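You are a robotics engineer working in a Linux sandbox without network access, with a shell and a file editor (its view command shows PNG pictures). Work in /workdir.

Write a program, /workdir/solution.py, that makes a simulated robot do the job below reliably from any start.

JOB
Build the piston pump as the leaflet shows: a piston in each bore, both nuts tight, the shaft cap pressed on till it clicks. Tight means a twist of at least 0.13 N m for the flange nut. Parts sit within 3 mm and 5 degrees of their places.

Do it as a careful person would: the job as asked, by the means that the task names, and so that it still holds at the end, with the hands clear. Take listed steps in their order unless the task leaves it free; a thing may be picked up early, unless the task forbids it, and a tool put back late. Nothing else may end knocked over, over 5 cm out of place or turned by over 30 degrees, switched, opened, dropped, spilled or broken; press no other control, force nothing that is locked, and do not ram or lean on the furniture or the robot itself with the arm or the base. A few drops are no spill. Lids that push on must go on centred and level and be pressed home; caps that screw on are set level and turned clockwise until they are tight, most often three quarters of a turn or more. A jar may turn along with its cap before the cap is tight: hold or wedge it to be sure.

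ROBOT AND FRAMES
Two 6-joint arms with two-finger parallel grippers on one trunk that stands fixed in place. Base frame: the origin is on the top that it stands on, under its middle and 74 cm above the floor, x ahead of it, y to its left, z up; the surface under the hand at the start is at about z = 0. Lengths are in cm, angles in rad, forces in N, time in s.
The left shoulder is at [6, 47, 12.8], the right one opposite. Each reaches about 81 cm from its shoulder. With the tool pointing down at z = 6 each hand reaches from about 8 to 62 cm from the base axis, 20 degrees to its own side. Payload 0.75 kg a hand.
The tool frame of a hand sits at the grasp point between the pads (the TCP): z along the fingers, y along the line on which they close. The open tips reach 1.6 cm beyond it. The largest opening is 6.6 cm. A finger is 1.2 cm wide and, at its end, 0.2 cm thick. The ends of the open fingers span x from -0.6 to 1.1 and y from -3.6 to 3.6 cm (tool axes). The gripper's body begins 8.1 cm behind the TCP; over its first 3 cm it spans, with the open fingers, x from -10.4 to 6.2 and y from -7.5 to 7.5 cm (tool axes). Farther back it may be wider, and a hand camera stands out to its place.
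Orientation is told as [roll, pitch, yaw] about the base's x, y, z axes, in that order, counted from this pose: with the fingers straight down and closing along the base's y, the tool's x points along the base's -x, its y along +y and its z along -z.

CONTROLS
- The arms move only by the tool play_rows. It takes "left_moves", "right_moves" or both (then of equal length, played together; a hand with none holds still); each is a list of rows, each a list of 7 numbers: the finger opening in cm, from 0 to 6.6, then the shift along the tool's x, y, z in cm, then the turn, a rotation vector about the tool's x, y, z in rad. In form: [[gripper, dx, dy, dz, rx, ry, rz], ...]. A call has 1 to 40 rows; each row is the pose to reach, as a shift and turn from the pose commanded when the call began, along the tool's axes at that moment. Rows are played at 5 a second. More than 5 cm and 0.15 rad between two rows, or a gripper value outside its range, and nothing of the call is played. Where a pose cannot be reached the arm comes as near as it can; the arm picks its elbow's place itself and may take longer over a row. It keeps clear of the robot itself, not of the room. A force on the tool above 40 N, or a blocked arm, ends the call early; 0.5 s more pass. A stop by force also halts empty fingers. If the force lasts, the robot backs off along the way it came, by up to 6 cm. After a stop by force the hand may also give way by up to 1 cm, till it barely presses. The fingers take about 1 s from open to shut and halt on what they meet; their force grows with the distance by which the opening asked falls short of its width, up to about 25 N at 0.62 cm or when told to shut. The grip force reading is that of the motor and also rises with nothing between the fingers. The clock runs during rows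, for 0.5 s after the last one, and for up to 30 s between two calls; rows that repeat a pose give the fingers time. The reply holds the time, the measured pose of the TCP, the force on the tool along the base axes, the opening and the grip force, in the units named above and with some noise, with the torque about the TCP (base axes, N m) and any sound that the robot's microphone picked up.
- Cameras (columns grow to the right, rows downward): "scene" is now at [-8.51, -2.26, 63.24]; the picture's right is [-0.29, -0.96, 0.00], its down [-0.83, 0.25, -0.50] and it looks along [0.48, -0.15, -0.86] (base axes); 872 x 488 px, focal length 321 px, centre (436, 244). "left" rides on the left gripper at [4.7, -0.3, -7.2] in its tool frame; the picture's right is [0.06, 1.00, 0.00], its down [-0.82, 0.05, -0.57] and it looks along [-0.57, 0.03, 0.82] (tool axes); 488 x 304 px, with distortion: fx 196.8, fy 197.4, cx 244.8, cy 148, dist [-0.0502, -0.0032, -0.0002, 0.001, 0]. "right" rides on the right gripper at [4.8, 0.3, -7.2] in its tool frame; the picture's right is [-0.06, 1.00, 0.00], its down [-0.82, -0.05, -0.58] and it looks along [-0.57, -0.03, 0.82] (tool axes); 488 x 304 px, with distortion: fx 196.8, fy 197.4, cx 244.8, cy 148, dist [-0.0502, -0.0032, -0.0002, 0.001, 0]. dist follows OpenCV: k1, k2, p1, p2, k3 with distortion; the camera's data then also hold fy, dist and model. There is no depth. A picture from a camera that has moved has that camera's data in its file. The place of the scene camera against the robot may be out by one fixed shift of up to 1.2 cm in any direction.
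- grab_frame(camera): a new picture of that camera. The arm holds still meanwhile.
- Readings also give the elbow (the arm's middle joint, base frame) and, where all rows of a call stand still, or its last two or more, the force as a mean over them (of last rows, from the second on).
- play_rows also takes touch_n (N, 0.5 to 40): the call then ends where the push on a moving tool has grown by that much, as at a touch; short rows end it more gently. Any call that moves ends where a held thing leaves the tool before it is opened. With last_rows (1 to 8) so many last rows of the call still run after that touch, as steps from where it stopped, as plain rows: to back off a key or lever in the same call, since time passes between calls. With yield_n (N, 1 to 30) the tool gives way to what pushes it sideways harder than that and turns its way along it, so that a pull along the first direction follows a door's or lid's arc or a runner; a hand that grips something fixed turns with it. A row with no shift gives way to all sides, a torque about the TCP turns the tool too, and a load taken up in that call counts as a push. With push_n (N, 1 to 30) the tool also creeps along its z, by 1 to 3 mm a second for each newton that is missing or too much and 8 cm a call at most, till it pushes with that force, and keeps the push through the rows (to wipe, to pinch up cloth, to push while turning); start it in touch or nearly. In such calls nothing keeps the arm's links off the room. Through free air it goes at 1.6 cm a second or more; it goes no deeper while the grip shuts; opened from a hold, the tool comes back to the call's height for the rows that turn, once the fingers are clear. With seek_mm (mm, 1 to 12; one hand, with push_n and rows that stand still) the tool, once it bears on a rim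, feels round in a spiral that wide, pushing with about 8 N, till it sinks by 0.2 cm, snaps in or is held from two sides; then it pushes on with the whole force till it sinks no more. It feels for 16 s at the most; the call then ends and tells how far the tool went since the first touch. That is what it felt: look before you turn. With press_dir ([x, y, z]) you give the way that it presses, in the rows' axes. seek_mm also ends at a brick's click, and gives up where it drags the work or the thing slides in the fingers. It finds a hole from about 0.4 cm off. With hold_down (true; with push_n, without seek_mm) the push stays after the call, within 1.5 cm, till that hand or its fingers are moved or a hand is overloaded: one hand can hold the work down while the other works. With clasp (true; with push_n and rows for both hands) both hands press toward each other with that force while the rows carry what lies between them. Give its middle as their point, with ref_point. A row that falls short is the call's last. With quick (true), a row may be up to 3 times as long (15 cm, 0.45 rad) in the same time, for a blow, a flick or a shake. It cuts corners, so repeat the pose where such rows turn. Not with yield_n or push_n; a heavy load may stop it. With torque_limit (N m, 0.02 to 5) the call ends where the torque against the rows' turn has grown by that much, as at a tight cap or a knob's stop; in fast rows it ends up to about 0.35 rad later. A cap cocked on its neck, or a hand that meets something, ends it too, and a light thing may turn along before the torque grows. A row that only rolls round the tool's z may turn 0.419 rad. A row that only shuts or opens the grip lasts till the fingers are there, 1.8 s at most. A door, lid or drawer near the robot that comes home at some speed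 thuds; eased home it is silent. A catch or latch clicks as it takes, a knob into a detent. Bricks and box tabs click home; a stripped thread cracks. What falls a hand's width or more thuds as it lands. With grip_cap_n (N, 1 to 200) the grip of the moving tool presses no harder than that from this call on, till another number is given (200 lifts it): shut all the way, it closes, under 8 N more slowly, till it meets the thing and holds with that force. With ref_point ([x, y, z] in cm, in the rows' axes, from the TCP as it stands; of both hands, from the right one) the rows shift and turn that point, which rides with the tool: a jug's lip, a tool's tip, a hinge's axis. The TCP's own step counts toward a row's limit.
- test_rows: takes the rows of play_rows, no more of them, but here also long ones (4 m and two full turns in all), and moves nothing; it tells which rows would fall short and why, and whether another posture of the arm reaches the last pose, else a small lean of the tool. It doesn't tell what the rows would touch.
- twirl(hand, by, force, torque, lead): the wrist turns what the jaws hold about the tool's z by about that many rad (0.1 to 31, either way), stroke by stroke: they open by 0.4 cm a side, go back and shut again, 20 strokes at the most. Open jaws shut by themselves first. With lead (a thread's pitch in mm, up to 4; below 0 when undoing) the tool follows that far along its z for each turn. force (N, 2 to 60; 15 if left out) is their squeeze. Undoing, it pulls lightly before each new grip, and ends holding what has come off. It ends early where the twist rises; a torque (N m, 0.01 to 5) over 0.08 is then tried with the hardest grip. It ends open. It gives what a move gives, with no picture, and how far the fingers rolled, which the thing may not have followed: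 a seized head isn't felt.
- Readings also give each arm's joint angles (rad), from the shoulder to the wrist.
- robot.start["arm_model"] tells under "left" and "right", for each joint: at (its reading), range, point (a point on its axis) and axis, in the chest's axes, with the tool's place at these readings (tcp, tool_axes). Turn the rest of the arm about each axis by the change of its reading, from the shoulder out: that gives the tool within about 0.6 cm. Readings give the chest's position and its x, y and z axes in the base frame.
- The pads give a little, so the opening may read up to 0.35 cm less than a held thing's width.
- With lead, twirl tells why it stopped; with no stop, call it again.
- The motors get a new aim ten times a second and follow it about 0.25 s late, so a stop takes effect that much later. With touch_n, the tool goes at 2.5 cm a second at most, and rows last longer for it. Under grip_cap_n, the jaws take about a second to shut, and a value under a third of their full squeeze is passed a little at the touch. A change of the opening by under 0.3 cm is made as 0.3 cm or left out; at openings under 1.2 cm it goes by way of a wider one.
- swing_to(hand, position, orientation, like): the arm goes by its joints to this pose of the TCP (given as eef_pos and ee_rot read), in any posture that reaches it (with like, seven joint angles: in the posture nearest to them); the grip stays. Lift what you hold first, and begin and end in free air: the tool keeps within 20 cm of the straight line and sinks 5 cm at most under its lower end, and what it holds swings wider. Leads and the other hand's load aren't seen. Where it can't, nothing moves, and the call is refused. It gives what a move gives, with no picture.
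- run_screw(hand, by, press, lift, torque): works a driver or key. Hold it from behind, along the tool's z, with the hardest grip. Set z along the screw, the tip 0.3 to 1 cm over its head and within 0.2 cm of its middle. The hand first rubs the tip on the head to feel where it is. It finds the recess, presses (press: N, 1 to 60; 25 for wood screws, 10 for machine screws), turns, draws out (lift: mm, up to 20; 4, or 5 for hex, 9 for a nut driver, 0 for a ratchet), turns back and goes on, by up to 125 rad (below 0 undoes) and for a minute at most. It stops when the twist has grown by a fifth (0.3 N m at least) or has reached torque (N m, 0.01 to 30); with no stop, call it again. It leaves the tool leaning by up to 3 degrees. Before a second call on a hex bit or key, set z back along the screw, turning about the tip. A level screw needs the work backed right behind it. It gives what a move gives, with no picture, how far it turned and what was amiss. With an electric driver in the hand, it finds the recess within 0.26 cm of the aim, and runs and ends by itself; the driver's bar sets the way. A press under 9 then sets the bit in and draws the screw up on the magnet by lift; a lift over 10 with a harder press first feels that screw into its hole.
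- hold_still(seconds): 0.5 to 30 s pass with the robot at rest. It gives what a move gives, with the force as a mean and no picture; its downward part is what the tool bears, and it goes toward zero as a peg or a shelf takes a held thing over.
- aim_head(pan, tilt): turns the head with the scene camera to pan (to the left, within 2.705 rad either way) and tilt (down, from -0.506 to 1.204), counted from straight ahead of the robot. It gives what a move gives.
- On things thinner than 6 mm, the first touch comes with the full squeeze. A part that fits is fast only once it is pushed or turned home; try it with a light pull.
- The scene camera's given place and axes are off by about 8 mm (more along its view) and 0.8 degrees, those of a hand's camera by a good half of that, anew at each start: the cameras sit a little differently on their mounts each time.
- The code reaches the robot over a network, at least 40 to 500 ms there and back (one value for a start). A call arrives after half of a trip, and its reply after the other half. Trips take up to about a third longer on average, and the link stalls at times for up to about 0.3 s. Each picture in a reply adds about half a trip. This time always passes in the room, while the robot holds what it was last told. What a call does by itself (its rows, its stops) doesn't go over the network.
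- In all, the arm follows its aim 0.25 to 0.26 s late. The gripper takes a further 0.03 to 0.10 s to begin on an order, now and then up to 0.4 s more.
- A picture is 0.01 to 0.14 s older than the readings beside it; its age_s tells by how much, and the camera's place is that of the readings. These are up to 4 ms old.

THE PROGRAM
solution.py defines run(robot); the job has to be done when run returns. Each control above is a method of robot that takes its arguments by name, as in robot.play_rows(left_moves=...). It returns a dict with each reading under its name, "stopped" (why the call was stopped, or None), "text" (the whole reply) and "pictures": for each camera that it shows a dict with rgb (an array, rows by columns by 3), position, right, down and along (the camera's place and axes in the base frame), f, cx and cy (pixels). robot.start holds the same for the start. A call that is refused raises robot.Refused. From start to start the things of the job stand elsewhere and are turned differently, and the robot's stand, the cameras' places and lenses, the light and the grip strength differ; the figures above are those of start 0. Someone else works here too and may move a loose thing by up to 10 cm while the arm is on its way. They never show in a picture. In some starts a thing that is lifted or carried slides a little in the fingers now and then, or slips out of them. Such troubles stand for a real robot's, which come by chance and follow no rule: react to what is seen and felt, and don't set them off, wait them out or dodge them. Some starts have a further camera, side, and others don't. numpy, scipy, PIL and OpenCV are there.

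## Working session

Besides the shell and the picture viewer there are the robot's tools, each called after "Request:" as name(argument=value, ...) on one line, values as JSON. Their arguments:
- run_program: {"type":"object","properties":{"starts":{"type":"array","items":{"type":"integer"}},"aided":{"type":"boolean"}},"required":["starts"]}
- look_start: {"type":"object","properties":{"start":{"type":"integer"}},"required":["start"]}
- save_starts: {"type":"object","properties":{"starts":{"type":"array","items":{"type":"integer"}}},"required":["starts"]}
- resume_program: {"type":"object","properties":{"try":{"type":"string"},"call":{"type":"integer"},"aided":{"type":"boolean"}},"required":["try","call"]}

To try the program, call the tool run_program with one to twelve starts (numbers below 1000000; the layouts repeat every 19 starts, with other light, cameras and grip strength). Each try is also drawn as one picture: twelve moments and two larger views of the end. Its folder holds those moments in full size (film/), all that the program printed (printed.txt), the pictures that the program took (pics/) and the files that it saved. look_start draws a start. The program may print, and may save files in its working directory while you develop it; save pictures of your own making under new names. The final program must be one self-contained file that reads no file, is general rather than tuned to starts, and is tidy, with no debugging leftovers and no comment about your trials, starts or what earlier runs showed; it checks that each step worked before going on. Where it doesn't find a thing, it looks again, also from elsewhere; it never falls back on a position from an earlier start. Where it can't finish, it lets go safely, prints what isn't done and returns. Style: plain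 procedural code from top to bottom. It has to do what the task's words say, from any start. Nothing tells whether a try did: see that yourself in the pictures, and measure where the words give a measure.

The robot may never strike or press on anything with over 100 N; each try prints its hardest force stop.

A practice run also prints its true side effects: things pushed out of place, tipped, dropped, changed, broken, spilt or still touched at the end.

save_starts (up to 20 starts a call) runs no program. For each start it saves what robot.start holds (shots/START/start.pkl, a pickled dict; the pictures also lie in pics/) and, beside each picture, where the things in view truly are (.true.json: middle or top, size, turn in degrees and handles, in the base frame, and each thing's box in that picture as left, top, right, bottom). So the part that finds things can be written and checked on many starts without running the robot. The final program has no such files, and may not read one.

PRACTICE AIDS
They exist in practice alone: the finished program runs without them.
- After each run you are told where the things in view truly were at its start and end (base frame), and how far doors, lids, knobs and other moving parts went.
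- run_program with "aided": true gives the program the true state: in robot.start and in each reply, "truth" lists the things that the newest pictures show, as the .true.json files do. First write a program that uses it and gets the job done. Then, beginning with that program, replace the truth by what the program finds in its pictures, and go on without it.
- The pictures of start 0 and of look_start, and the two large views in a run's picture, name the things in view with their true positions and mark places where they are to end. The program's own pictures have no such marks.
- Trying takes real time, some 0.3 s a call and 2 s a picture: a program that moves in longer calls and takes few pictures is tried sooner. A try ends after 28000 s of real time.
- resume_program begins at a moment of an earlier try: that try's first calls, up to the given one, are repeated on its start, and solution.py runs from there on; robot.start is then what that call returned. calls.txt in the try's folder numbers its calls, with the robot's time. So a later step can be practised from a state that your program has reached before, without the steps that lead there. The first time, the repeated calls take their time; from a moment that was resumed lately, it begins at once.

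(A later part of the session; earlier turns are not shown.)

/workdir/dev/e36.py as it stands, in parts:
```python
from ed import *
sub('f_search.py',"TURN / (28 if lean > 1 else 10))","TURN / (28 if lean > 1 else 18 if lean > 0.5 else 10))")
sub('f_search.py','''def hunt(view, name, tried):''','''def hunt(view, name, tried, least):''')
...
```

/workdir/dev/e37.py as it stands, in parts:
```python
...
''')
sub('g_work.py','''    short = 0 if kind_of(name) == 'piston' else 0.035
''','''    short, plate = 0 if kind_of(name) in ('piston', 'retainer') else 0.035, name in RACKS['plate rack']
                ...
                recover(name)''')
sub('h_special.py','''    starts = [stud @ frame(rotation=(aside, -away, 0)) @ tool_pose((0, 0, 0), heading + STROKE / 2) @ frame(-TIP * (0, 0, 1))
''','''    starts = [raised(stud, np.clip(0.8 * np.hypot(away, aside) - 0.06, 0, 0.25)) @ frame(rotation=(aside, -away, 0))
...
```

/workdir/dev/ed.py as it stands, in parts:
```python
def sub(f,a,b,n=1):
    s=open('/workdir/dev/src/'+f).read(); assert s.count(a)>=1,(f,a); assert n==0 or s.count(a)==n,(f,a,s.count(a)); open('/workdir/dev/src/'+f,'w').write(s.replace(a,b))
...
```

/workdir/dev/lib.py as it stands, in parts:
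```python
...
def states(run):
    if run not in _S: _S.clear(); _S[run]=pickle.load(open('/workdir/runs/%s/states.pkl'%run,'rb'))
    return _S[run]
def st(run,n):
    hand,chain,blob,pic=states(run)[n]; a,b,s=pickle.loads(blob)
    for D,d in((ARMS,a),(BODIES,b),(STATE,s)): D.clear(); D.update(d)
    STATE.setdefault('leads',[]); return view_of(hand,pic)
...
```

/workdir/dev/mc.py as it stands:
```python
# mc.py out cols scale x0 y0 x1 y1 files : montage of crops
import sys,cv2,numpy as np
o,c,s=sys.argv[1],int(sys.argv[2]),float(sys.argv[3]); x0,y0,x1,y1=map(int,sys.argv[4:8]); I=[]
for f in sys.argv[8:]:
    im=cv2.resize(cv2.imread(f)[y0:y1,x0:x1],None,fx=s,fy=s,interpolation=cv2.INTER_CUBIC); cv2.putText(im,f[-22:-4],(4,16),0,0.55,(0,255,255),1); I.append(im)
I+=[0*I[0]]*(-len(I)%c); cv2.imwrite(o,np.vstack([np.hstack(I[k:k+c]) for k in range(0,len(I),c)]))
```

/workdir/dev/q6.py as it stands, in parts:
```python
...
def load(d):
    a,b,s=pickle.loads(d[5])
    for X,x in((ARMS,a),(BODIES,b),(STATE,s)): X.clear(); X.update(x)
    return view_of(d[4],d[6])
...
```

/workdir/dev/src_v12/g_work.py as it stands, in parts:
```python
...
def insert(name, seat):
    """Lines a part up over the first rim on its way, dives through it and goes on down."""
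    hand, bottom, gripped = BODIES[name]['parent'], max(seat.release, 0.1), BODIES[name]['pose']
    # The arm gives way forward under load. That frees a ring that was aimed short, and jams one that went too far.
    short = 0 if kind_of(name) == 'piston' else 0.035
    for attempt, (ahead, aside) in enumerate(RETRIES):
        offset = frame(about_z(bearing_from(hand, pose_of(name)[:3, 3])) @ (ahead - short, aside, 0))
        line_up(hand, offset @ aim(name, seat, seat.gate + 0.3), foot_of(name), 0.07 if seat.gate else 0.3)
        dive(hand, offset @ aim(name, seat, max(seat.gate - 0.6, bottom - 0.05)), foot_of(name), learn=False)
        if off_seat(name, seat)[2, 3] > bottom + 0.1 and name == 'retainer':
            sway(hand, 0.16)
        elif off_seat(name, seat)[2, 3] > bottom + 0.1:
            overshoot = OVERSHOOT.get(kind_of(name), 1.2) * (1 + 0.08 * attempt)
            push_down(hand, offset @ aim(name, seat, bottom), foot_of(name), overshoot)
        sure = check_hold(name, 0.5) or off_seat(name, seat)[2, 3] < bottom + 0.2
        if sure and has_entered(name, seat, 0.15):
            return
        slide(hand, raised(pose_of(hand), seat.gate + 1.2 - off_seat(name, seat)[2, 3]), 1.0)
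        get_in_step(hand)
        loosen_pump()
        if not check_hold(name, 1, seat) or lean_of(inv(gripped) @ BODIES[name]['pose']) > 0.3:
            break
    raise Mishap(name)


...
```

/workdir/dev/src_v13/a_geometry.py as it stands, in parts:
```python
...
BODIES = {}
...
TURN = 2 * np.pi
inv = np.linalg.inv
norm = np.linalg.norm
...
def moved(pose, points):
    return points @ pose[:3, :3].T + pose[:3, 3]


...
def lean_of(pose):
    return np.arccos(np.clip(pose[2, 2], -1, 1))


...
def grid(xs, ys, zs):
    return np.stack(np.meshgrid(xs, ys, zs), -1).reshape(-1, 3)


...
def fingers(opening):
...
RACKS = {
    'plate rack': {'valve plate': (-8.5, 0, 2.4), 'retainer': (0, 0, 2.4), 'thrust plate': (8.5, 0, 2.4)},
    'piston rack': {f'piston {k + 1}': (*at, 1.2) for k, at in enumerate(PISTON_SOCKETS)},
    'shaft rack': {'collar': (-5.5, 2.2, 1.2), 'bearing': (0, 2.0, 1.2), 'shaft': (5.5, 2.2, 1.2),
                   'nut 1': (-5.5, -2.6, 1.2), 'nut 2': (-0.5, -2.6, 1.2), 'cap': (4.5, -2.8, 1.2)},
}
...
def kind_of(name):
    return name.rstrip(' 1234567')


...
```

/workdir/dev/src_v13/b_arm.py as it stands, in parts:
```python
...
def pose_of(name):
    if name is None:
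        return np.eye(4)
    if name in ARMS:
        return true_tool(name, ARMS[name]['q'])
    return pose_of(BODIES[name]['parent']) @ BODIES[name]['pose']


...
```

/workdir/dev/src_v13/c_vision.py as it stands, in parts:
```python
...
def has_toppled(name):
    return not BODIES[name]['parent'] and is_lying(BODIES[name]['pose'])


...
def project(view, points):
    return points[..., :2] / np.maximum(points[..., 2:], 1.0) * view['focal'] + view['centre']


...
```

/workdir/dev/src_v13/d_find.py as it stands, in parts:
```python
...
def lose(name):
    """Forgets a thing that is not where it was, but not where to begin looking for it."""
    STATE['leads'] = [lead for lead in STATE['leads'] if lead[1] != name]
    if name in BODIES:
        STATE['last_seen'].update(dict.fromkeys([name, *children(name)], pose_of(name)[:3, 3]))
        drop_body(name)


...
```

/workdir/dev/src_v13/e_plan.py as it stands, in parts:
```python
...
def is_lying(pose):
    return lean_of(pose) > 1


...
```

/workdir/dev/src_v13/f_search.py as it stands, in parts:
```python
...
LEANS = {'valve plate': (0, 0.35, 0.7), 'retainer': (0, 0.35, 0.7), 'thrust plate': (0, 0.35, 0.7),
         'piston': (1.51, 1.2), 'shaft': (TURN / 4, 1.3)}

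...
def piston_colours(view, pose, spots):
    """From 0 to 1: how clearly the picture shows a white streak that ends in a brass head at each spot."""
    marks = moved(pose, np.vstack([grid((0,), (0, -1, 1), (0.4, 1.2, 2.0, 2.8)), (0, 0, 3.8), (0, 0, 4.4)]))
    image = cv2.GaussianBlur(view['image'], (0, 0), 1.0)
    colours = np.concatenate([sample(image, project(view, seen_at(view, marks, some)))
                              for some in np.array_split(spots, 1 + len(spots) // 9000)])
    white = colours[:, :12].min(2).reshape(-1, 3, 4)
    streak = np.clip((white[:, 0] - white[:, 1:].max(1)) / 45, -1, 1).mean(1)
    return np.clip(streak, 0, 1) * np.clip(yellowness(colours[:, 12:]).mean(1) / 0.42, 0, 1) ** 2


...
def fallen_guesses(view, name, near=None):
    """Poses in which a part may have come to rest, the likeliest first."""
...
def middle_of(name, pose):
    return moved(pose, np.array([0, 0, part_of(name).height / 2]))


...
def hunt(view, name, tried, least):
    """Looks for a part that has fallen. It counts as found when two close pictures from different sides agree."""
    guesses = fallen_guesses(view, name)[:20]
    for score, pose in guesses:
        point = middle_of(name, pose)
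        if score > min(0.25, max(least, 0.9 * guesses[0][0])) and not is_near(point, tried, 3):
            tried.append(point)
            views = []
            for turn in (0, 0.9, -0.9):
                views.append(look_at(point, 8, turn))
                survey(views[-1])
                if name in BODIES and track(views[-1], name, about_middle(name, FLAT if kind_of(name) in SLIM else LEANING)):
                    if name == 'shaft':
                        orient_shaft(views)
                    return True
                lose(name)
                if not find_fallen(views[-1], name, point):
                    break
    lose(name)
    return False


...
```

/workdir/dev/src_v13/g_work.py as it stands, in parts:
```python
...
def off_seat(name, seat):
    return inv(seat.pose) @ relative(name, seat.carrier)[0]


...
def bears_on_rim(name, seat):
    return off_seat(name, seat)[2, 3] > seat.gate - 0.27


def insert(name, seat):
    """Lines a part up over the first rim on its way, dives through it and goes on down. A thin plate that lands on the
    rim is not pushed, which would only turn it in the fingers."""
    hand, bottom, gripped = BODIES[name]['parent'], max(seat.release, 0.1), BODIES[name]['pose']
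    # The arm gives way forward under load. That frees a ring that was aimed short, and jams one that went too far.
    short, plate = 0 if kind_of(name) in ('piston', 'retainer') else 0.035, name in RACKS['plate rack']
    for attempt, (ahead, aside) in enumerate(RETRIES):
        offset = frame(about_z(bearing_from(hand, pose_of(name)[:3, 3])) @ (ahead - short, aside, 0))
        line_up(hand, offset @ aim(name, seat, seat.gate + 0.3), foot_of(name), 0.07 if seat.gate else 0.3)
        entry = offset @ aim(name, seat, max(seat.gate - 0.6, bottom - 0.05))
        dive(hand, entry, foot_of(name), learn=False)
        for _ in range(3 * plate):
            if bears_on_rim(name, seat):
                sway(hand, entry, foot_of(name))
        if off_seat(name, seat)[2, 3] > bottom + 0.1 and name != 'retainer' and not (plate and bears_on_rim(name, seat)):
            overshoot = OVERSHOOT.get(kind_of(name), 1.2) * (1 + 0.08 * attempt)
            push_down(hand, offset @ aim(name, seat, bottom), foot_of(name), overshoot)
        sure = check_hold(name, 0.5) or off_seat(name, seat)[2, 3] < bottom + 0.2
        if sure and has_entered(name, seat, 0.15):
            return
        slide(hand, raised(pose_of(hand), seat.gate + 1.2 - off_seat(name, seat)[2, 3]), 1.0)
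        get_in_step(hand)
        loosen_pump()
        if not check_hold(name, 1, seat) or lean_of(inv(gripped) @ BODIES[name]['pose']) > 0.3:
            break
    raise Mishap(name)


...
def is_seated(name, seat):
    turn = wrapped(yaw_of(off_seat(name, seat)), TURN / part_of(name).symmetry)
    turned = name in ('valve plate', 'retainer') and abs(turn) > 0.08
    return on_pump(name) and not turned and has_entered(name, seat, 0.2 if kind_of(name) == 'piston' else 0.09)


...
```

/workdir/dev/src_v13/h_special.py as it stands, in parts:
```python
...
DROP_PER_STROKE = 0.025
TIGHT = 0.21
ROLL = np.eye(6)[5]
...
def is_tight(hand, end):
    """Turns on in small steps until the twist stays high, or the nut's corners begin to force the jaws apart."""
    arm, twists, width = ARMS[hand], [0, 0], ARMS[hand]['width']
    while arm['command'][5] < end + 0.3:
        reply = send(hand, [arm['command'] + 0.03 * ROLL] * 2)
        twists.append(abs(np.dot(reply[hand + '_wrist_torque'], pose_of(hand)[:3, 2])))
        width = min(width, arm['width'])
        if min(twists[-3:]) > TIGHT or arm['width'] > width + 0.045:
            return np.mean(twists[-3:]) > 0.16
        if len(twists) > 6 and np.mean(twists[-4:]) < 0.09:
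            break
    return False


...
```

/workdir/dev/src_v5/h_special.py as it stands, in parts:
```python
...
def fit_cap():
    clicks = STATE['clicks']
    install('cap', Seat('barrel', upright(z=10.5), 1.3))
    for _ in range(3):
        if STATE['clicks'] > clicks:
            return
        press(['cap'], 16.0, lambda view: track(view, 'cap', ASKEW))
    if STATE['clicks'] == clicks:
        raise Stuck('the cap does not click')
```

```bash
cd /workdir/dev && cat > /tmp/tq.py <<'E'
import pickle,sys,numpy as np,re,glob
from scipy.spatial.transform import Rotation as R
np.set_printoptions(precision=2,suppress=True,linewidth=200)
def show(run):
    L=pickle.load(open('/workdir/runs/%s/log.pkl'%run,'rb')); out=None
    for i,(n,kw,r) in enumerate(L):
        if not isinstance(r,dict) or n!='play_rows':
            if out: print(run,*out); out=None
            continue
        h='left' if 'left_moves' in kw else 'right'
        z=R.from_euler('xyz',r[h+'_ee_rot']).apply([0,0,-1])
        if r['stopped'] and 'torque' in r['stopped']: out=[i,'lean %.2f'%np.arccos(-z[2])]
        if out and kw[h+'_moves'][0][0]==0: out.append('%.0f/%.0f'%(100*np.dot(r[h+'_wrist_torque'],z),100*r[h+'_width']-160))
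for f in sorted(sum((glob.glob('/workdir/runs/%s*/log.pkl'%p) for p in sys.argv[1:]),[])): show(f.split('/')[-2])
E
python3 /tmp/tq.py 072 067 | sed 's/_start/_/'
```

```text
067_78 642 lean 0.10 7/2 -21/2 -28/2 -31/5
067_78 789 lean 0.14 6/2 -17/2 -22/2 -21/5 -25/5 -26/5 -32/5
067_79 660 lean 0.09 16/2 -16/0 -28/2 -42/2 -43/3
067_79 806 lean 0.11 16/2 -17/2 -26/2 -27/2 -27/3
067_79 825 lean 0.11 25/2 -6/2 -21/2 -26/2 -32/3
067_83 697 lean 0.07 17/3 -11/3 -26/3 -24/3 -27/3
067_83 844 lean 0.08 12/6 -21/3 -26/3 -29/6
067_84 680 lean 0.08 23/3 -12/3 -17/3 -28/3 -31/3 -36/3
067_84 842 lean 0.11 26/3 4/3 -29/-1 -31/3 -36/3
067_85 717 lean 0.06 24/3 -10/1 -17/1 -21/1 -29/3 -31/5
067_85 867 lean 0.09 1/3 -26/3 -29/3 -36/5
067_88 667 lean 0.07 27/2 -6/0 -15/0 -24/0 -35/0 -39/2
067_88 812 lean 0.06 30/2 -6/0 -22/0 -33/0 -39/2
067_89 703 lean 0.13 35/0 -6/0 -11/0 -21/0 -32/0 -42/2
067_89 847 lean 0.05 32/0 5/0 -23/0 -33/2 -32/2
067_90 656 lean 0.03 26/2 -4/2 -21/0 -27/2 -32/2 -39/2
067_90 804 lean 0.08 32/2 -2/2 -23/2 -32/2 -35/2
067_94 647 lean 0.07 25/0 -7/0 -17/0 -27/0 -36/0 -43/3
067_94 794 lean 0.06 27/0 -8/0 -29/0 -31/3 -35/3
072_100 705 lean 0.11 33/3 -5/3 -8/1 -21/1 -26/1 -39/3 -41/5
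072_100 857 lean 0.14 11/3 -20/1 -31/1 -34/3 -39/3
072_101 858 lean 0.35 0/6 -16/6 -15/6 -20/6 -17/10 -18/10 -21/10 -15/10 -18/14
072_101 958 lean 0.35 -3/6 -19/6 -21/6 -21/6 -19/10 -13/10 -14/10 -19/10 -13/10 -18/14
072_101 1129 lean 0.14 18/3 -4/3 -28/3 -29/3 -33/3
072_106 649 lean 0.15 11/0 -13/0 -25/0 -22/2 -29/2
072_106 788 lean 0.12 5/8 -14/8 -18/8 -19/8 -27/6
072_110 668 lean 0.09 7/2 -19/0 -24/2 -28/3 -25/3
072_110 813 lean 0.15 6/5 -20/3 -25/3 -29/5 -30/6
072_111 688 lean 0.10 14/1 -11/1 -22/1 -24/1 -33/4
072_111 835 lean 0.10 25/1 -2/1 -23/1 -33/1 -32/4
072_112 645 lean 0.11 32/1 -3/1 -13/1 -24/1 -35/1 -41/4
072_112 791 lean 0.12 21/4 -8/4 -21/4 -31/4 -33/4 -30/6
072_113 647 lean 0.08 26/1 -10/0 -24/1 -36/1 -34/1
072_113 791 lean 0.11 21/3 -17/3 -30/3 -32/3 -32/3
072_95 657 lean 0.10 27/0 -6/0 -23/0 -34/0 -39/0
072_95 800 lean 0.12 19/0 -12/0 -26/2 -30/2 -32/4
072_96 651 lean 0.15 22/0 -9/0 -22/0 -34/0 -42/2
072_96 816 lean 0.12 26/0 -3/0 -27/0 -31/0 -33/2
072_99 681 lean 0.16 26/2 -2/0 -19/0 -28/0 -32/2 -36/2
072_99 826 lean 0.11 10/2 -12/2 -17/2 -23/5 -23/5 -27/5
```

```bash
cd /workdir/dev && ls /workdir/runs | tail -50 | tr '\n' ' '; python3 /tmp/tq.py 060 061 066 068 069 07[01] 063 064 065 | sed 's/_start/_/' | awk '$4>0.165 || NF>10'
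```

```text
061_start47 061_start48 061_start49 061_start50 061_start51 061_start52 062_start1 063_start1 064_start52 065_start44 066_start39 066_start43 066_start46 066_start53 066_start54 066_start55 066_start56 066_start57 066_start61 066_start63 066_start68 066_start71 067_start78 067_start79 067_start80 067_start82 067_start83 067_start84 067_start85 067_start86 067_start88 067_start89 067_start90 067_start94 068_start86 069_start86 070_start86 071_start82 072_start100 072_start101 072_start104 072_start105 072_start106 072_start110 072_start111 072_start112 072_start113 072_start95 072_start96 072_start99 065_44 159 lean 0.29 13/11 -19/11 -28/11 -35/14 -38/14
066_53 784 lean 0.08 35/3 7/2 -2/1 -18/0 -33/1 -33/2 -44/3
066_71 991 lean 0.08 24/3 -3/2 -12/2 -17/2 -30/3 -34/6 -36/6
071_82 160 lean 0.36 12/4 -17/2 -27/4 -31/4 -29/6
```

```bash
cd /workdir/dev && for s in 95 96 99 100 101 104 105 106 110 111 112 113; do echo $s $(grep -h "rests valve" /workdir/runs/072_start$s/trace.txt); done; grep -n "STEP 0" -A150 /workdir/runs/072_start99/trace.txt | grep -v 'fit \(left\|right\|plate\|base\|ev\|LOSE\)' | cut -c1-130 | head -110
```

```text
95 rests valve plate [ 0.03 0.01 -0.01 0. -0.01 -0.01]
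96 rests valve plate [ 0.03 0.05 -0.01 0. 0. 0.01]
99 rests valve plate [-0.04 0.02 0. 0. -0. -0.06]
100 rests valve plate [ 0.01 -0.03 -0.03 0. -0. -0.02]
101 rests valve plate [ 0.04 0.01 0.01 -0. 0. -0.01]
104 rests valve plate [ 0.02 -0.02 0.01 0. 0. -0.01]
105 rests valve plate [-0.01 0.02 -0.02 0.01 0. 0. ]
106 rests valve plate [ 0.01 -0.01 0.02 0. 0. -0.01]
110 rests valve plate [ 0.04 -0.02 -0.01 0. 0. -0. ]
111 rests valve plate [-0.05 0.01 -0. 0. -0. 0. ]
112 rests valve plate [ 0.01 -0.01 0.01 0. 0. -0.01]
113 rests valve plate [ 0.01 0. 0.02 -0.01 0. -0. ]
122:STEP 0 valve plate
123-TAKE valve plate right tilt 0.00 [  1.59 -30.34   2.4 ]
124-  travel 36 left [32. 47. 36.] miss [ 0.01  0.08 -0.19] t 76.0
125-  travel 37 right [  1.63 -29.97  14.13] miss [-0.13 -0.02 -0.02] t 80.5
126-  look 38 right
130-    fit valve plate  0.91/1.00 [-0.01 -0.    0.   -0.   -0.    0.  ]
131-    fit valve plate  0.91/1.00 [-0.01 -0.    0.   -0.   -0.    0.  ]
132-    dive 39 [-0.1 -0.1  0.8] rot [-1. -1. -3.] n 1 trim [ 3.  2.  1.  0. -3.  5.]
133-  look 40 right
137-    fit valve plate  0.85/1.00 [-0.01 -0.    0.03 -0.   -0.    0.  ]
138-    fit valve plate  0.86/1.00 [-0.01 -0.    0.03 -0.   -0.    0.  ]
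139-    dive 41 [-0.7  1.  -0.9] rot [ 2. -1. -8.] n 2 trim [ 1.  1. -1. -1. -1.  7.]
140-    dive 42 [ 1.2 -0.2 -0.3] rot [2. 1. 5.] n 3 trim [ 1. -1.  1. -0. -1.  5.]
141-  grip 43 0 -> width 5.67 force 27.6
142-    slide 44 [  1.48 -29.94   8.08]
143-  look 45 right
144-    fit valve plate  0.75/1.00 [-0.   -0.    0.03 -0.   -0.01 -0.  ]
145-    fit valve plate  0.75/1.00 [-0.   -0.    0.03 -0.   -0.01 -0.  ]
146-    fit valve plate  0.75/1.00 [-0.   -0.    0.03 -0.   -0.   -0.  ]
147-  hold True [-0.48 -0.   -1.71 -0.   -0.01 -0.14]
148-PUT valve plate base [0. 0. 4. 0. 0. 0.]
149-  travel 46 right [16.54  0.39 10.33] miss [-0.07  0.   -0.15] t 98.5
150-  look 47 right
152-    fit valve plate  0.78/1.00 [-0.  0.  0.  0.  0.  0.]
153-    fit valve plate  0.78/1.00 [0. 0. 0. 0. 0. 0.]
154-    fit valve plate  0.76/1.00 [ 0.01  0.   -0.02  0.   -0.    0.  ]
155-  hold True [-0.48 -0.   -1.71 -0.   -0.01 -0.14]
156-    dive 48 [-0.4 -1.9  1.5] rot [-2. -2.  2.] n 1 trim [ 5.  4. -2. -2.  0.  4.]
157-  look 49 right
159-    fit valve plate  0.77/1.00 [ 0.  0. -0.  0.  0. -0.]
160-    fit valve plate  0.78/1.00 [ 0.01  0.   -0.02  0.   -0.   -0.  ]
161-    fit valve plate  0.78/1.00 [ 0.01  0.   -0.01  0.    0.   -0.  ]
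162-  hold True [-0.48 -0.   -1.71 -0.   -0.01 -0.14]
163-    dive 50 [-0.1  0.4 -0.5] rot [ 2.  4. -0.] n 2 trim [ 4.  4. -2. -0.  0.  3.]
164-    dive 51 [ 0.5 -0.1  2.5] rot [ 1.  5. -1.] n 2 trim [ 4.  4. -2. -0.  0.  3.]
165-    lower 52 [16.49  0.38  6.28] lag [-0.   0.2 -0. ] [1.2, 0.4, 2.2]
166-    lower 53 [16.47  0.37  5.82] lag [-0.2  0.6  0.4] [1.0, 0.7, 2.5]
167-  pushed 53 left -0.02 [-0.2  0.5 -0.2]
168-  look 54 right
169-    fit valve plate  0.69/0.93 [-0.07 -0.02  0.02 -0.01  0.02 -0.05]
170-    fit valve plate  0.73/0.93 [-0.08 -0.02  0.03 -0.01  0.03 -0.06]
171-    fit valve plate  0.84/0.93 [-0.09 -0.03  0.05 -0.01  0.04 -0.06]
174-  hold True [-0.55 -0.01 -1.7  -0.01  0.02 -0.2 ]
175-  grip 55 6.6 -> width 6.6 force 0.0
176-    slide 56 [16.47  0.27  8.89]
177-  look 57 right
179-    fit valve plate  0.88/0.93 [-0.05  0.02  0.    0.   -0.   -0.06]
180-    fit valve plate  0.90/0.93 [-0.04  0.02 -0.    0.   -0.01 -0.06]
182-  rests valve plate [-0.04  0.02  0.    0.   -0.   -0.06]
183-== checkpoint s0 call 57 t 113.1 cpu 16
184-STEP 1 barrel
185-TAKE barrel left tilt 0.00 [33.2  10.93 -0.  ]
186-  travel 58 right [ 32. -47.  36.] miss [-0.14  0.    0.11] t 119.7
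187-  travel 59 left [33.4  10.62 14.13] miss [ 0.11 -0.2  -0.03] t 123.9
188-  look 60 left
190-    fit barrel       0.59/1.00 [-0.01  0.01  0.07 -0.   -0.    0.  ]
191-    fit barrel       0.59/1.00 [-0.01  0.01  0.07 -0.   -0.    0.  ]
192-    dive 61 [-0.1 -0.2  1.5] rot [1. 3. 3.] n 1 trim [ 1.  4. -1. -2. -0. -1.]
193-  look 62 left
195-    fit barrel       0.63/1.00 [ 0.06  0.03  0.05 -0.    0.   -0.  ]
196-    fit barrel       0.63/1.00 [ 0.06  0.03  0.05 -0.    0.   -0.  ]
197-    dive 63 [-0.4  0.1 -0.6] rot [-2.  0.  1.] n 2 trim [ 2.  3. -1. -3. -0. -1.]
198-  grip 64 0 -> width 5.78 force 27.2
199-    slide 65 [33.26 10.83  6.89]
200-  look 66 left
201-    fit barrel       0.61/1.00 [-0.   -0.01  0.01  0.   -0.   -0.  ]
202-    fit barrel       0.61/1.00 [-0.   -0.01  0.01  0.   -0.   -0.  ]
203-    fit barrel       0.61/1.00 [-0.   -0.01  0.01  0.   -0.   -0.  ]
204-  hold True [-0.34 -0.   -3.74  0.   -0.    1.79]
205-PUT barrel base [ 0.   0.   4.6  0.   0.  -0.9]
206-!! STOPPED 67 stopped in row 6 (left hand): the held thing left the tool; the commanded pose is now the 
207-!! MISHAP barrel ['travel', 'follow', 'send'] [31.    9.06 12.57]
208-== checkpoint mishap67 call 67 t 137.4 cpu 17
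210-  grip 68 1.2 -> width 1.2 force 0.1
211-    slide 69 [31.18  8.8  21.43]
212-  LOOK AT [31.    9.06  0.  ] 24 0
213-  travel 71 left [26.05 16.57 24.  ] miss [-0.09  0.    0.02] t 143.6
214-  look 72 left
216-  LOOK AT [33.01 11.74  2.5 ] 8 0
217-  travel 73 left [31.19 14.12 10.5 ] miss [-0.08 -0.16 -0.  ] t 149.4
218-  look 74 left
221-    fit barrel       0.58/1.00 [-0.09 -0.01 -0.14  0.01 -0.   -0.02]
223-    fit barrel       0.58/1.00 [-0.1  -0.02 -0.17  0.01  0.   -0.02]
225-  LOOK AT [33.01 11.74  2.5 ] 8 0.9
226-  travel 75 left [30.01 11.79 10.5 ] miss [ 0.11  0.07 -0.08] t 155.1
227-  look 76 left
228-    fit barrel       0.53/1.00 [-0.    0.12 -0.06 -0.   -0.    0.  ]
229-    fit barrel       0.54/1.00 [ 0.   -0.01 -0.01 -0.   -0.   -0.  ]
230-    fit barrel       0.55/1.00 [ 0.   -0.04  0.01 -0.01 -0.   -0.  ]
231-!! FOUND barrel None [33.41 11.72 -0.06  0.   -0.    0.78]
232-TAKE barrel left tilt 0.00 [33.41 11.72 -0.06]
233-  travel 77 left [33.6  11.41 14.13] miss [-0.16 -0.11 -0.07] t 159.2
234-  look 78 left
236-    fit barrel       0.54/1.00 [ 0.06  0.12  0.11  0.   -0.    0.  ]
237-    fit barrel       0.54/1.00 [ 0.07  0.12  0.14 -0.   -0.    0.01]
238-    dive 79 [0.1 0.5 0.2] rot [ 1. -1. -2.] n 3 trim [ 1.  3. -1. -2. -0. -1.]
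239-  look 80 left
241-    fit barrel       0.60/1.00 [ 0.    0.03  0.09 -0.    0.    0.  ]
242-    fit barrel       0.60/1.00 [ 0.    0.03  0.1  -0.    0.    0.  ]
243-    dive 81 [ 0.3 -0.  -0.1] rot [ 0. -1. -2.] n 4 trim [ 1.  2. -0. -2. -0. -1.]
244-  grip 82 0 -> width 5.78 force 26.9
245-    slide 83 [33.47 11.62  6.87]
246-  look 84 left
247-    fit barrel       0.61/1.00 [-0.01 -0.   -0.04 -0.01  0.   -0.  ]
248-    fit barrel       0.61/1.00 [-0.01  0.   -0.04 -0.01  0.   -0.  ]
249-    fit barrel       0.61/1.00 [-0.   -0.   -0.04 -0.01  0.   -0.  ]
250-  hold True [-0.36  0.01 -3.83 -0.   -0.01  1.79]
251-PUT barrel base [ 0.   0.   4.6  0.   0.  -0.9]
252-  travel 85 left [16.83 -0.46 12.45] miss [0.04 0.06 0.34] t 173.6
253-  look 86 left
```

```bash
cd /workdir/dev && cat > e38.py <<'E'
from ed import *
sub('f_search.py',"""'piston': (1.51, 1.2), 'shaft': (TURN / 4, 1.3)}""","""'piston': (1.51, 1.2, 0), 'shaft': (TURN / 4, 1.3, 0)}""")
sub('f_search.py','''    """From 0 to 1: how clearly the picture shows a white streak that ends in a brass head at each spot."""
    marks = moved(pose, np.vstack([grid((0,), (0, -1, 1), (0.4, 1.2, 2.0, 2.8)), (0, 0, 3.8), (0, 0, 4.4)]))
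''','''    """From 0 to 1: how clearly the picture shows a brass head at each spot and, if the piston lies, a white streak."""
    marks = moved(pose, np.vstack([grid((0,), (0, -1, 1), (0.4, 1.2, 2.0, 2.8)),
                                   grid((0,), (0,), (3.8, 4.4) if is_lying(pose) else (4.7,))]))
''')
sub('f_search.py','''-1, 1).mean(1)
    return np.clip(streak, 0, 1)''','''-1, 1).mean(1) if is_lying(pose) else 0.5
    return np.clip(streak, 0, 1)''')
sub('f_search.py','''                    if name == 'shaft':
''','''                    if name == 'shaft' and has_toppled(name):
''')
sub('g_work.py','''    return off_seat(name, seat)[2, 3] > seat.gate - 0.27
''','''    """Whether a plate or a piston has landed on the rim. Pushing would only turn it in the fingers."""
    sink = 0.18 if kind_of(name) == 'piston' else 0.27 if name in RACKS['plate rack'] else -np.inf
    return seat.carrier and off_seat(name, seat)[2, 3] > seat.gate - sink
''')
sub('g_work.py','''    """Lines a part up over the first rim on its way, dives through it and goes on down. A thin plate that lands on the
    rim is not pushed, which would only turn it in the fingers."""
''','''    """Lines a part up over the first rim on its way, dives through it and goes on down."""
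''')
sub('g_work.py','''    short, plate = 0 if kind_of(name) in ('piston', 'retainer') else 0.035, name in RACKS['plate rack']
''','''    short = 0 if kind_of(name) in ('piston', 'retainer') else 0.035
''')
sub('g_work.py','''        for _ in range(3 * plate):
''','''        for _ in range(3):
''')
sub('g_work.py','''and not (plate and bears_on_rim(name, seat)):''','''and not bears_on_rim(name, seat):''')
sub('g_work.py','''    turned = name in ('valve plate', 'retainer') and abs(turn) > 0.08
''','''    turned = abs(turn) > {'valve plate': 0.055, 'retainer': 0.08}.get(name, TURN)
''')
sub('h_special.py','TIGHT = 0.21','TIGHT = 0.24')
sub('h_special.py','''            return np.mean(twists[-3:]) > 0.16
''','''            return np.mean(twists[-3:]) > 0.16 and max(twists[-3:]) > TIGHT
''')
E
PYTHONPATH=. python3 e38.py && python3 und.py; cat /tmp/redo.log; ./tr.sh 072_start105 351 400 'LOSE|ev|base|piston rack|shaft rack|plate rack|barrel|housing' | head -70
```

```text
unused ['run', 'fit_pistons']
long []
Stopped, because the piston 7 was not found. Not done: piston in bore 7, piston in bore 3, shaft, thrust plate, bearing, housing, nuts, cap
072_start105 [469] 470 155
Stopped, because the piston 3 was not found. Not done: piston in bore 3, shaft, thrust plate, bearing, housing, nuts, cap
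072_start104 [549] 550 175
 travel 352 left [32.38 13.43 24. ] miss [-0.07 -0.08 -0.08] t 622.8
 look 353 left
 LOOK AT [46.94 6.35 0. ] 24 0
 travel 354 left [38.42 14.81 24. ] miss [ 0.09 -0.22 0.16] t 626.3
 look 355 left
 LOOK AT [28.94 6.35 0. ] 24 0
 travel 356 left [24.52 14.19 24. ] miss [ 0.17 -0.06 0.13] t 630.3
 look 357 left
 fit piston 7 0.22/0.46 [-0.36 0.23 -0.13 -0.01 -0.01 -0. ]
 fit piston 7 0.50/0.46 [-0.14 -0.07 0. 0. -0.01 -0. ]
 fit piston 7 0.34/0.68 [-0.25 0.08 -0.03 -0. -0.01 -0. ]
 LOOK AT [37.94 18.35 0. ] 24 0
 travel 358 left [31.24 24.36 24. ] miss [-0.01 0.02 0.18] t 634.6
 look 359 left
 fit piston 7 0.05/0.21 [ 0.08 0. 0.01 -0. 0. -0. ]
 fit piston 7 0.10/0.74 [ 0.07 -0.03 0.02 0. 0. 0. ]
 fit piston 7 0.13/0.76 [ 0.15 -0.05 0.05 0. 0.01 0. ]
 LOOK AT [37.94 -5.65 0. ] 24 0
 travel 360 left [32. 47. 36.] miss [0. 0.15 0. ] t 639.2
 travel 361 right [ 32.44 -12.77 24. ] miss [-0.03 -0.05 -0.01] t 643.0
 look 362 right
 fit piston 7 0.10/0.36 [ 0.01 -0.04 0.03 0. -0. 0. ]
 travel 363 right [ 9.31 -9.14 36. ] miss [-0.14 0.1 0.17] t 647.6
 look 364 right
 fit piston 7 0.12/0.77 [ 0.03 0.07 -0.03 -0. 0. -0. ]
 fit piston 7 0.18/0.77 [-0.08 -0.09 0.05 0. -0. -0. ]
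 fit piston 7 0.32/0.76 [ 0.06 0.1 -0.03 -0.01 0. 0. ]
 fit piston 7 0.16/0.77 [-0.02 0.01 0.01 0. -0. -0. ]
 fit piston 7 0.19/0.77 [ 0.12 -0.02 -0.04 0. 0.01 0. ]
 fit piston 7 0.24/0.76 [ 0.07 -0.03 -0.02 0. 0. 0. ]
 travel 365 right [ -6.68 -19.81 36. ] miss [-0.3 -0.14 -0.09] t 652.6
 look 366 right
 travel 367 right [ 34.19 -57.26 36. ] miss [-0.77 0.28 0.28] t 660.5
 look 368 right
 travel 369 right [ 30.09 -12.6 36. ] miss [-0.24 0.22 0.36] t 666.2
 look 370 right
 fit piston 7 0.15/0.77 [ 0.05 -0.03 -0.01 0. 0. 0. ]
 fit piston 7 0.13/0.77 [ 0.07 0.07 -0.03 -0. 0. 0. ]
 fit piston 7 0.20/0.77 [ 0.03 0.08 -0.01 -0. 0. 0. ]
 fit piston 7 0.16/0.77 [-0.05 -0.06 0.02 0. -0. 0. ]
 fit piston 7 0.19/0.77 [ 0.02 0.03 -0.01 -0. 0. -0. ]
 fit piston 7 0.17/0.77 [-0.02 -0.04 0.01 0. 0. -0. ]
 travel 371 right [ 44.06 -29.25 36. ] miss [-0.03 0.1 0.17] t 670.6
 look 372 right
 travel 373 right [ 29.18 -40.79 36. ] miss [ 0.18 0.13 -0.08] t 674.4
 look 374 right
 travel 375 right [ 19.77 -27.34 36. ] miss [-0.06 -0.04 0.24] t 678.7
 look 376 right
 travel 377 right [ 6. -23. 36.] miss [-0.11 0.32 0.08] t 682.8
 look 378 right
 fit piston 7 0.17/0.77 [ 0.11 -0.06 -0.05 0. 0. 0. ]
 fit piston 7 0.36/0.75 [-0.02 0.06 0. -0. -0. -0. ]
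 fit piston 7 0.24/0.77 [-0.03 -0.03 0.01 0. -0. -0. ]
 fit piston 7 0.11/0.77 [ 0.1 0. -0.05 -0. 0. -0. ]
 fit piston 7 0.38/0.77 [-0.03 -0.03 0.01 0. -0. 0. ]
 fit piston 7 0.36/0.77 [-0.07 -0.05 0.03 0. -0. -0. ]
 travel 379 right [ 24.78 -11.68 36. ] miss [ 0.1 -0. -0.13] t 686.9
 look 380 right
 fit piston 7 0.15/0.69 [ 0.04 -0.03 -0. 0. 0. 0. ]
 fit piston 7 0.13/0.76 [ 0.08 -0.06 -0. 0. 0. 0. ]
 fit piston 7 0.13/0.67 [ 0.06 -0.07 -0. 0. 0. 0. ]
 fit piston 7 0.20/0.76 [ 0.1 -0.1 -0.01 0. 0. 0. ]
 travel 381 right [ 39.1 -21.14 36. ] miss [-0.09 0.03 0.06] t 691.1
 look 382 right
 fit piston 7 0.18/0.20 [ 0.07 0.07 -0.03 -0. 0. -0. ]
 fit piston 7 0.11/0.76 [ 0.06 0.09 -0.03 -0. 0. -0. ]
 fit piston 7 0.08/0.77 [ 0.15 0.13 -0.05 -0.01 0.01 0. ]
 fit piston 7 0.16/0.69 [ 0.04 0.09 -0.02 -0. 0. -0. ]
 travel 383 right [ 46.75 -36.84 36. ] miss [-0.06 0. 0.03] t 694.9
 look 384 right
```

```bash
cd /workdir/dev && cat > u1.py <<'E'
from lib import *
for run,name,truth,first in (('072_start105','piston 7',(37.6,6.9),352),('072_start104','piston 3',(44.5,-5.7),427)):
    ns=[n for n in sorted(states(run)) if n>=first][:9]
    for n in ns:
        v=st(run,n)
        if name in BODIES: lose(name)
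        t=time.time(); g=fallen_guesses(v,name)
        u=project(v,moved(inv(pose_of(v['camera'])),np.array([*truth,4.7])))
        print(run,n,'px',u.round(),'%.1fs'%(time.time()-t),[('%.2f'%s,'%.1f'%norm(middle_of(name,p)[:2]-truth),'%.1f'%lean_of(p),'%.1f'%p[2,3]) for s,p in g[:4]])
E
python3 u1.py; R=/workdir/runs; python3 mc.py /tmp/a.jpg 2 0.6 0 0 1080 672 $R/072_start105/o353.jpg $R/072_start105/o355.jpg $R/072_start104/o428.jpg $R/072_start104/o430.jpg
```

```text
072_start105 353 px [261. 138.] 1.9s [('0.20', '1.9', '0.0', '-0.0'), ('0.20', '12.5', '0.0', '3.0'), ('0.17', '12.4', '0.0', '4.0'), ('0.16', '2.5', '0.0', '1.2')]
072_start105 355 px [215.  91.] 2.3s [('0.22', '20.8', '0.0', '3.0'), ('0.18', '20.1', '0.0', '4.0'), ('0.14', '2.1', '0.0', '-0.0'), ('0.11', '2.7', '0.0', '1.2')]
072_start105 357 px [311. 167.] 2.3s [('0.22', '3.0', '0.0', '-0.0'), ('0.19', '3.7', '0.0', '1.2'), ('0.16', '38.5', '1.5', '3.5'), ('0.15', '36.5', '1.5', '3.5')]
072_start105 359 px [207. 178.] 1.5s [('0.20', '21.1', '0.0', '3.0'), ('0.17', '20.4', '0.0', '4.0'), ('0.17', '3.2', '0.0', '-0.0'), ('0.15', '0.5', '0.0', '-0.0')]
072_start105 362 px [317. 187.] 1.3s [('0.24', '0.3', '0.0', '-0.0'), ('0.24', '3.9', '0.0', '-0.0'), ('0.21', '4.9', '0.0', '1.2'), ('0.21', '1.4', '0.0', '1.2')]
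072_start105 364 px [152. 132.] 2.0s [('0.17', '18.5', '0.0', '3.0'), ('0.15', '17.6', '0.0', '4.0'), ('0.14', '4.2', '0.0', '-0.0'), ('0.13', '0.1', '0.0', '-0.0')]
072_start105 366 px [ 14. 111.] 1.4s [('0.13', '5.6', '0.0', '-0.0'), ('0.11', '4.0', '0.0', '3.0'), ('0.10', '7.1', '0.0', '1.2'), ('0.08', '5.4', '0.0', '4.0')]
072_start105 368 px [ 836. -185.] 1.4s [('0.17', '25.8', '1.5', '0.5'), ('0.16', '26.2', '1.5', '1.7'), ('0.11', '24.9', '1.2', '0.5'), ('0.11', '26.9', '1.5', '3.5')]
072_start105 370 px [296.  76.] 1.6s [('0.29', '3.2', '0.0', '-0.0'), ('0.27', '4.0', '0.0', '1.2'), ('0.23', '5.3', '0.0', '3.0'), ('0.22', '0.1', '0.0', '-0.0')]
072_start104 428 px [277. 138.] 1.2s [('0.35', '0.7', '0.0', '-0.0'), ('0.31', '1.5', '0.0', '1.2'), ('0.24', '2.7', '0.0', '3.0'), ('0.22', '3.1', '0.0', '-0.0')]
072_start104 430 px [318. 113.] 1.4s [('0.42', '0.7', '0.0', '-0.0'), ('0.39', '1.4', '0.0', '1.2'), ('0.31', '2.4', '0.0', '3.0'), ('0.26', '3.0', '0.0', '4.0')]
072_start104 432 px [234. 172.] 1.8s [('0.27', '0.9', '0.0', '-0.0'), ('0.25', '1.8', '0.0', '1.2'), ('0.22', '20.1', '0.0', '3.0'), ('0.20', '3.1', '0.0', '3.0')]
072_start104 435 px [221. 179.] 1.9s [('0.29', '0.8', '0.0', '-0.0'), ('0.27', '1.2', '0.0', '1.2'), ('0.22', '2.6', '0.0', '3.0'), ('0.19', '3.5', '0.0', '4.0')]
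072_start104 438 px [335. 175.] 1.2s [('0.18', '19.3', '0.0', '3.0'), ('0.17', '0.7', '0.0', '-0.0'), ('0.16', '19.2', '0.0', '4.0'), ('0.15', '3.8', '0.0', '-0.0')]
072_start104 440 px [84. 78.] 1.5s [('0.28', '0.7', '0.0', '-0.0'), ('0.25', '1.8', '0.0', '1.2'), ('0.19', '3.5', '0.0', '3.0'), ('0.17', '4.5', '0.0', '4.0')]
072_start104 442 px [-60.  21.] 2.5s [('0.08', '24.2', '0.0', '3.0'), ('0.06', '25.0', '0.0', '4.0')]
072_start104 444 px [656. -37.] 1.0s []
072_start104 446 px [227.  45.] 1.1s [('0.29', '0.5', '0.0', '-0.0'), ('0.27', '1.2', '0.0', '1.2'), ('0.23', '2.3', '0.0', '3.0'), ('0.22', '16.1', '0.0', '3.0')]
```

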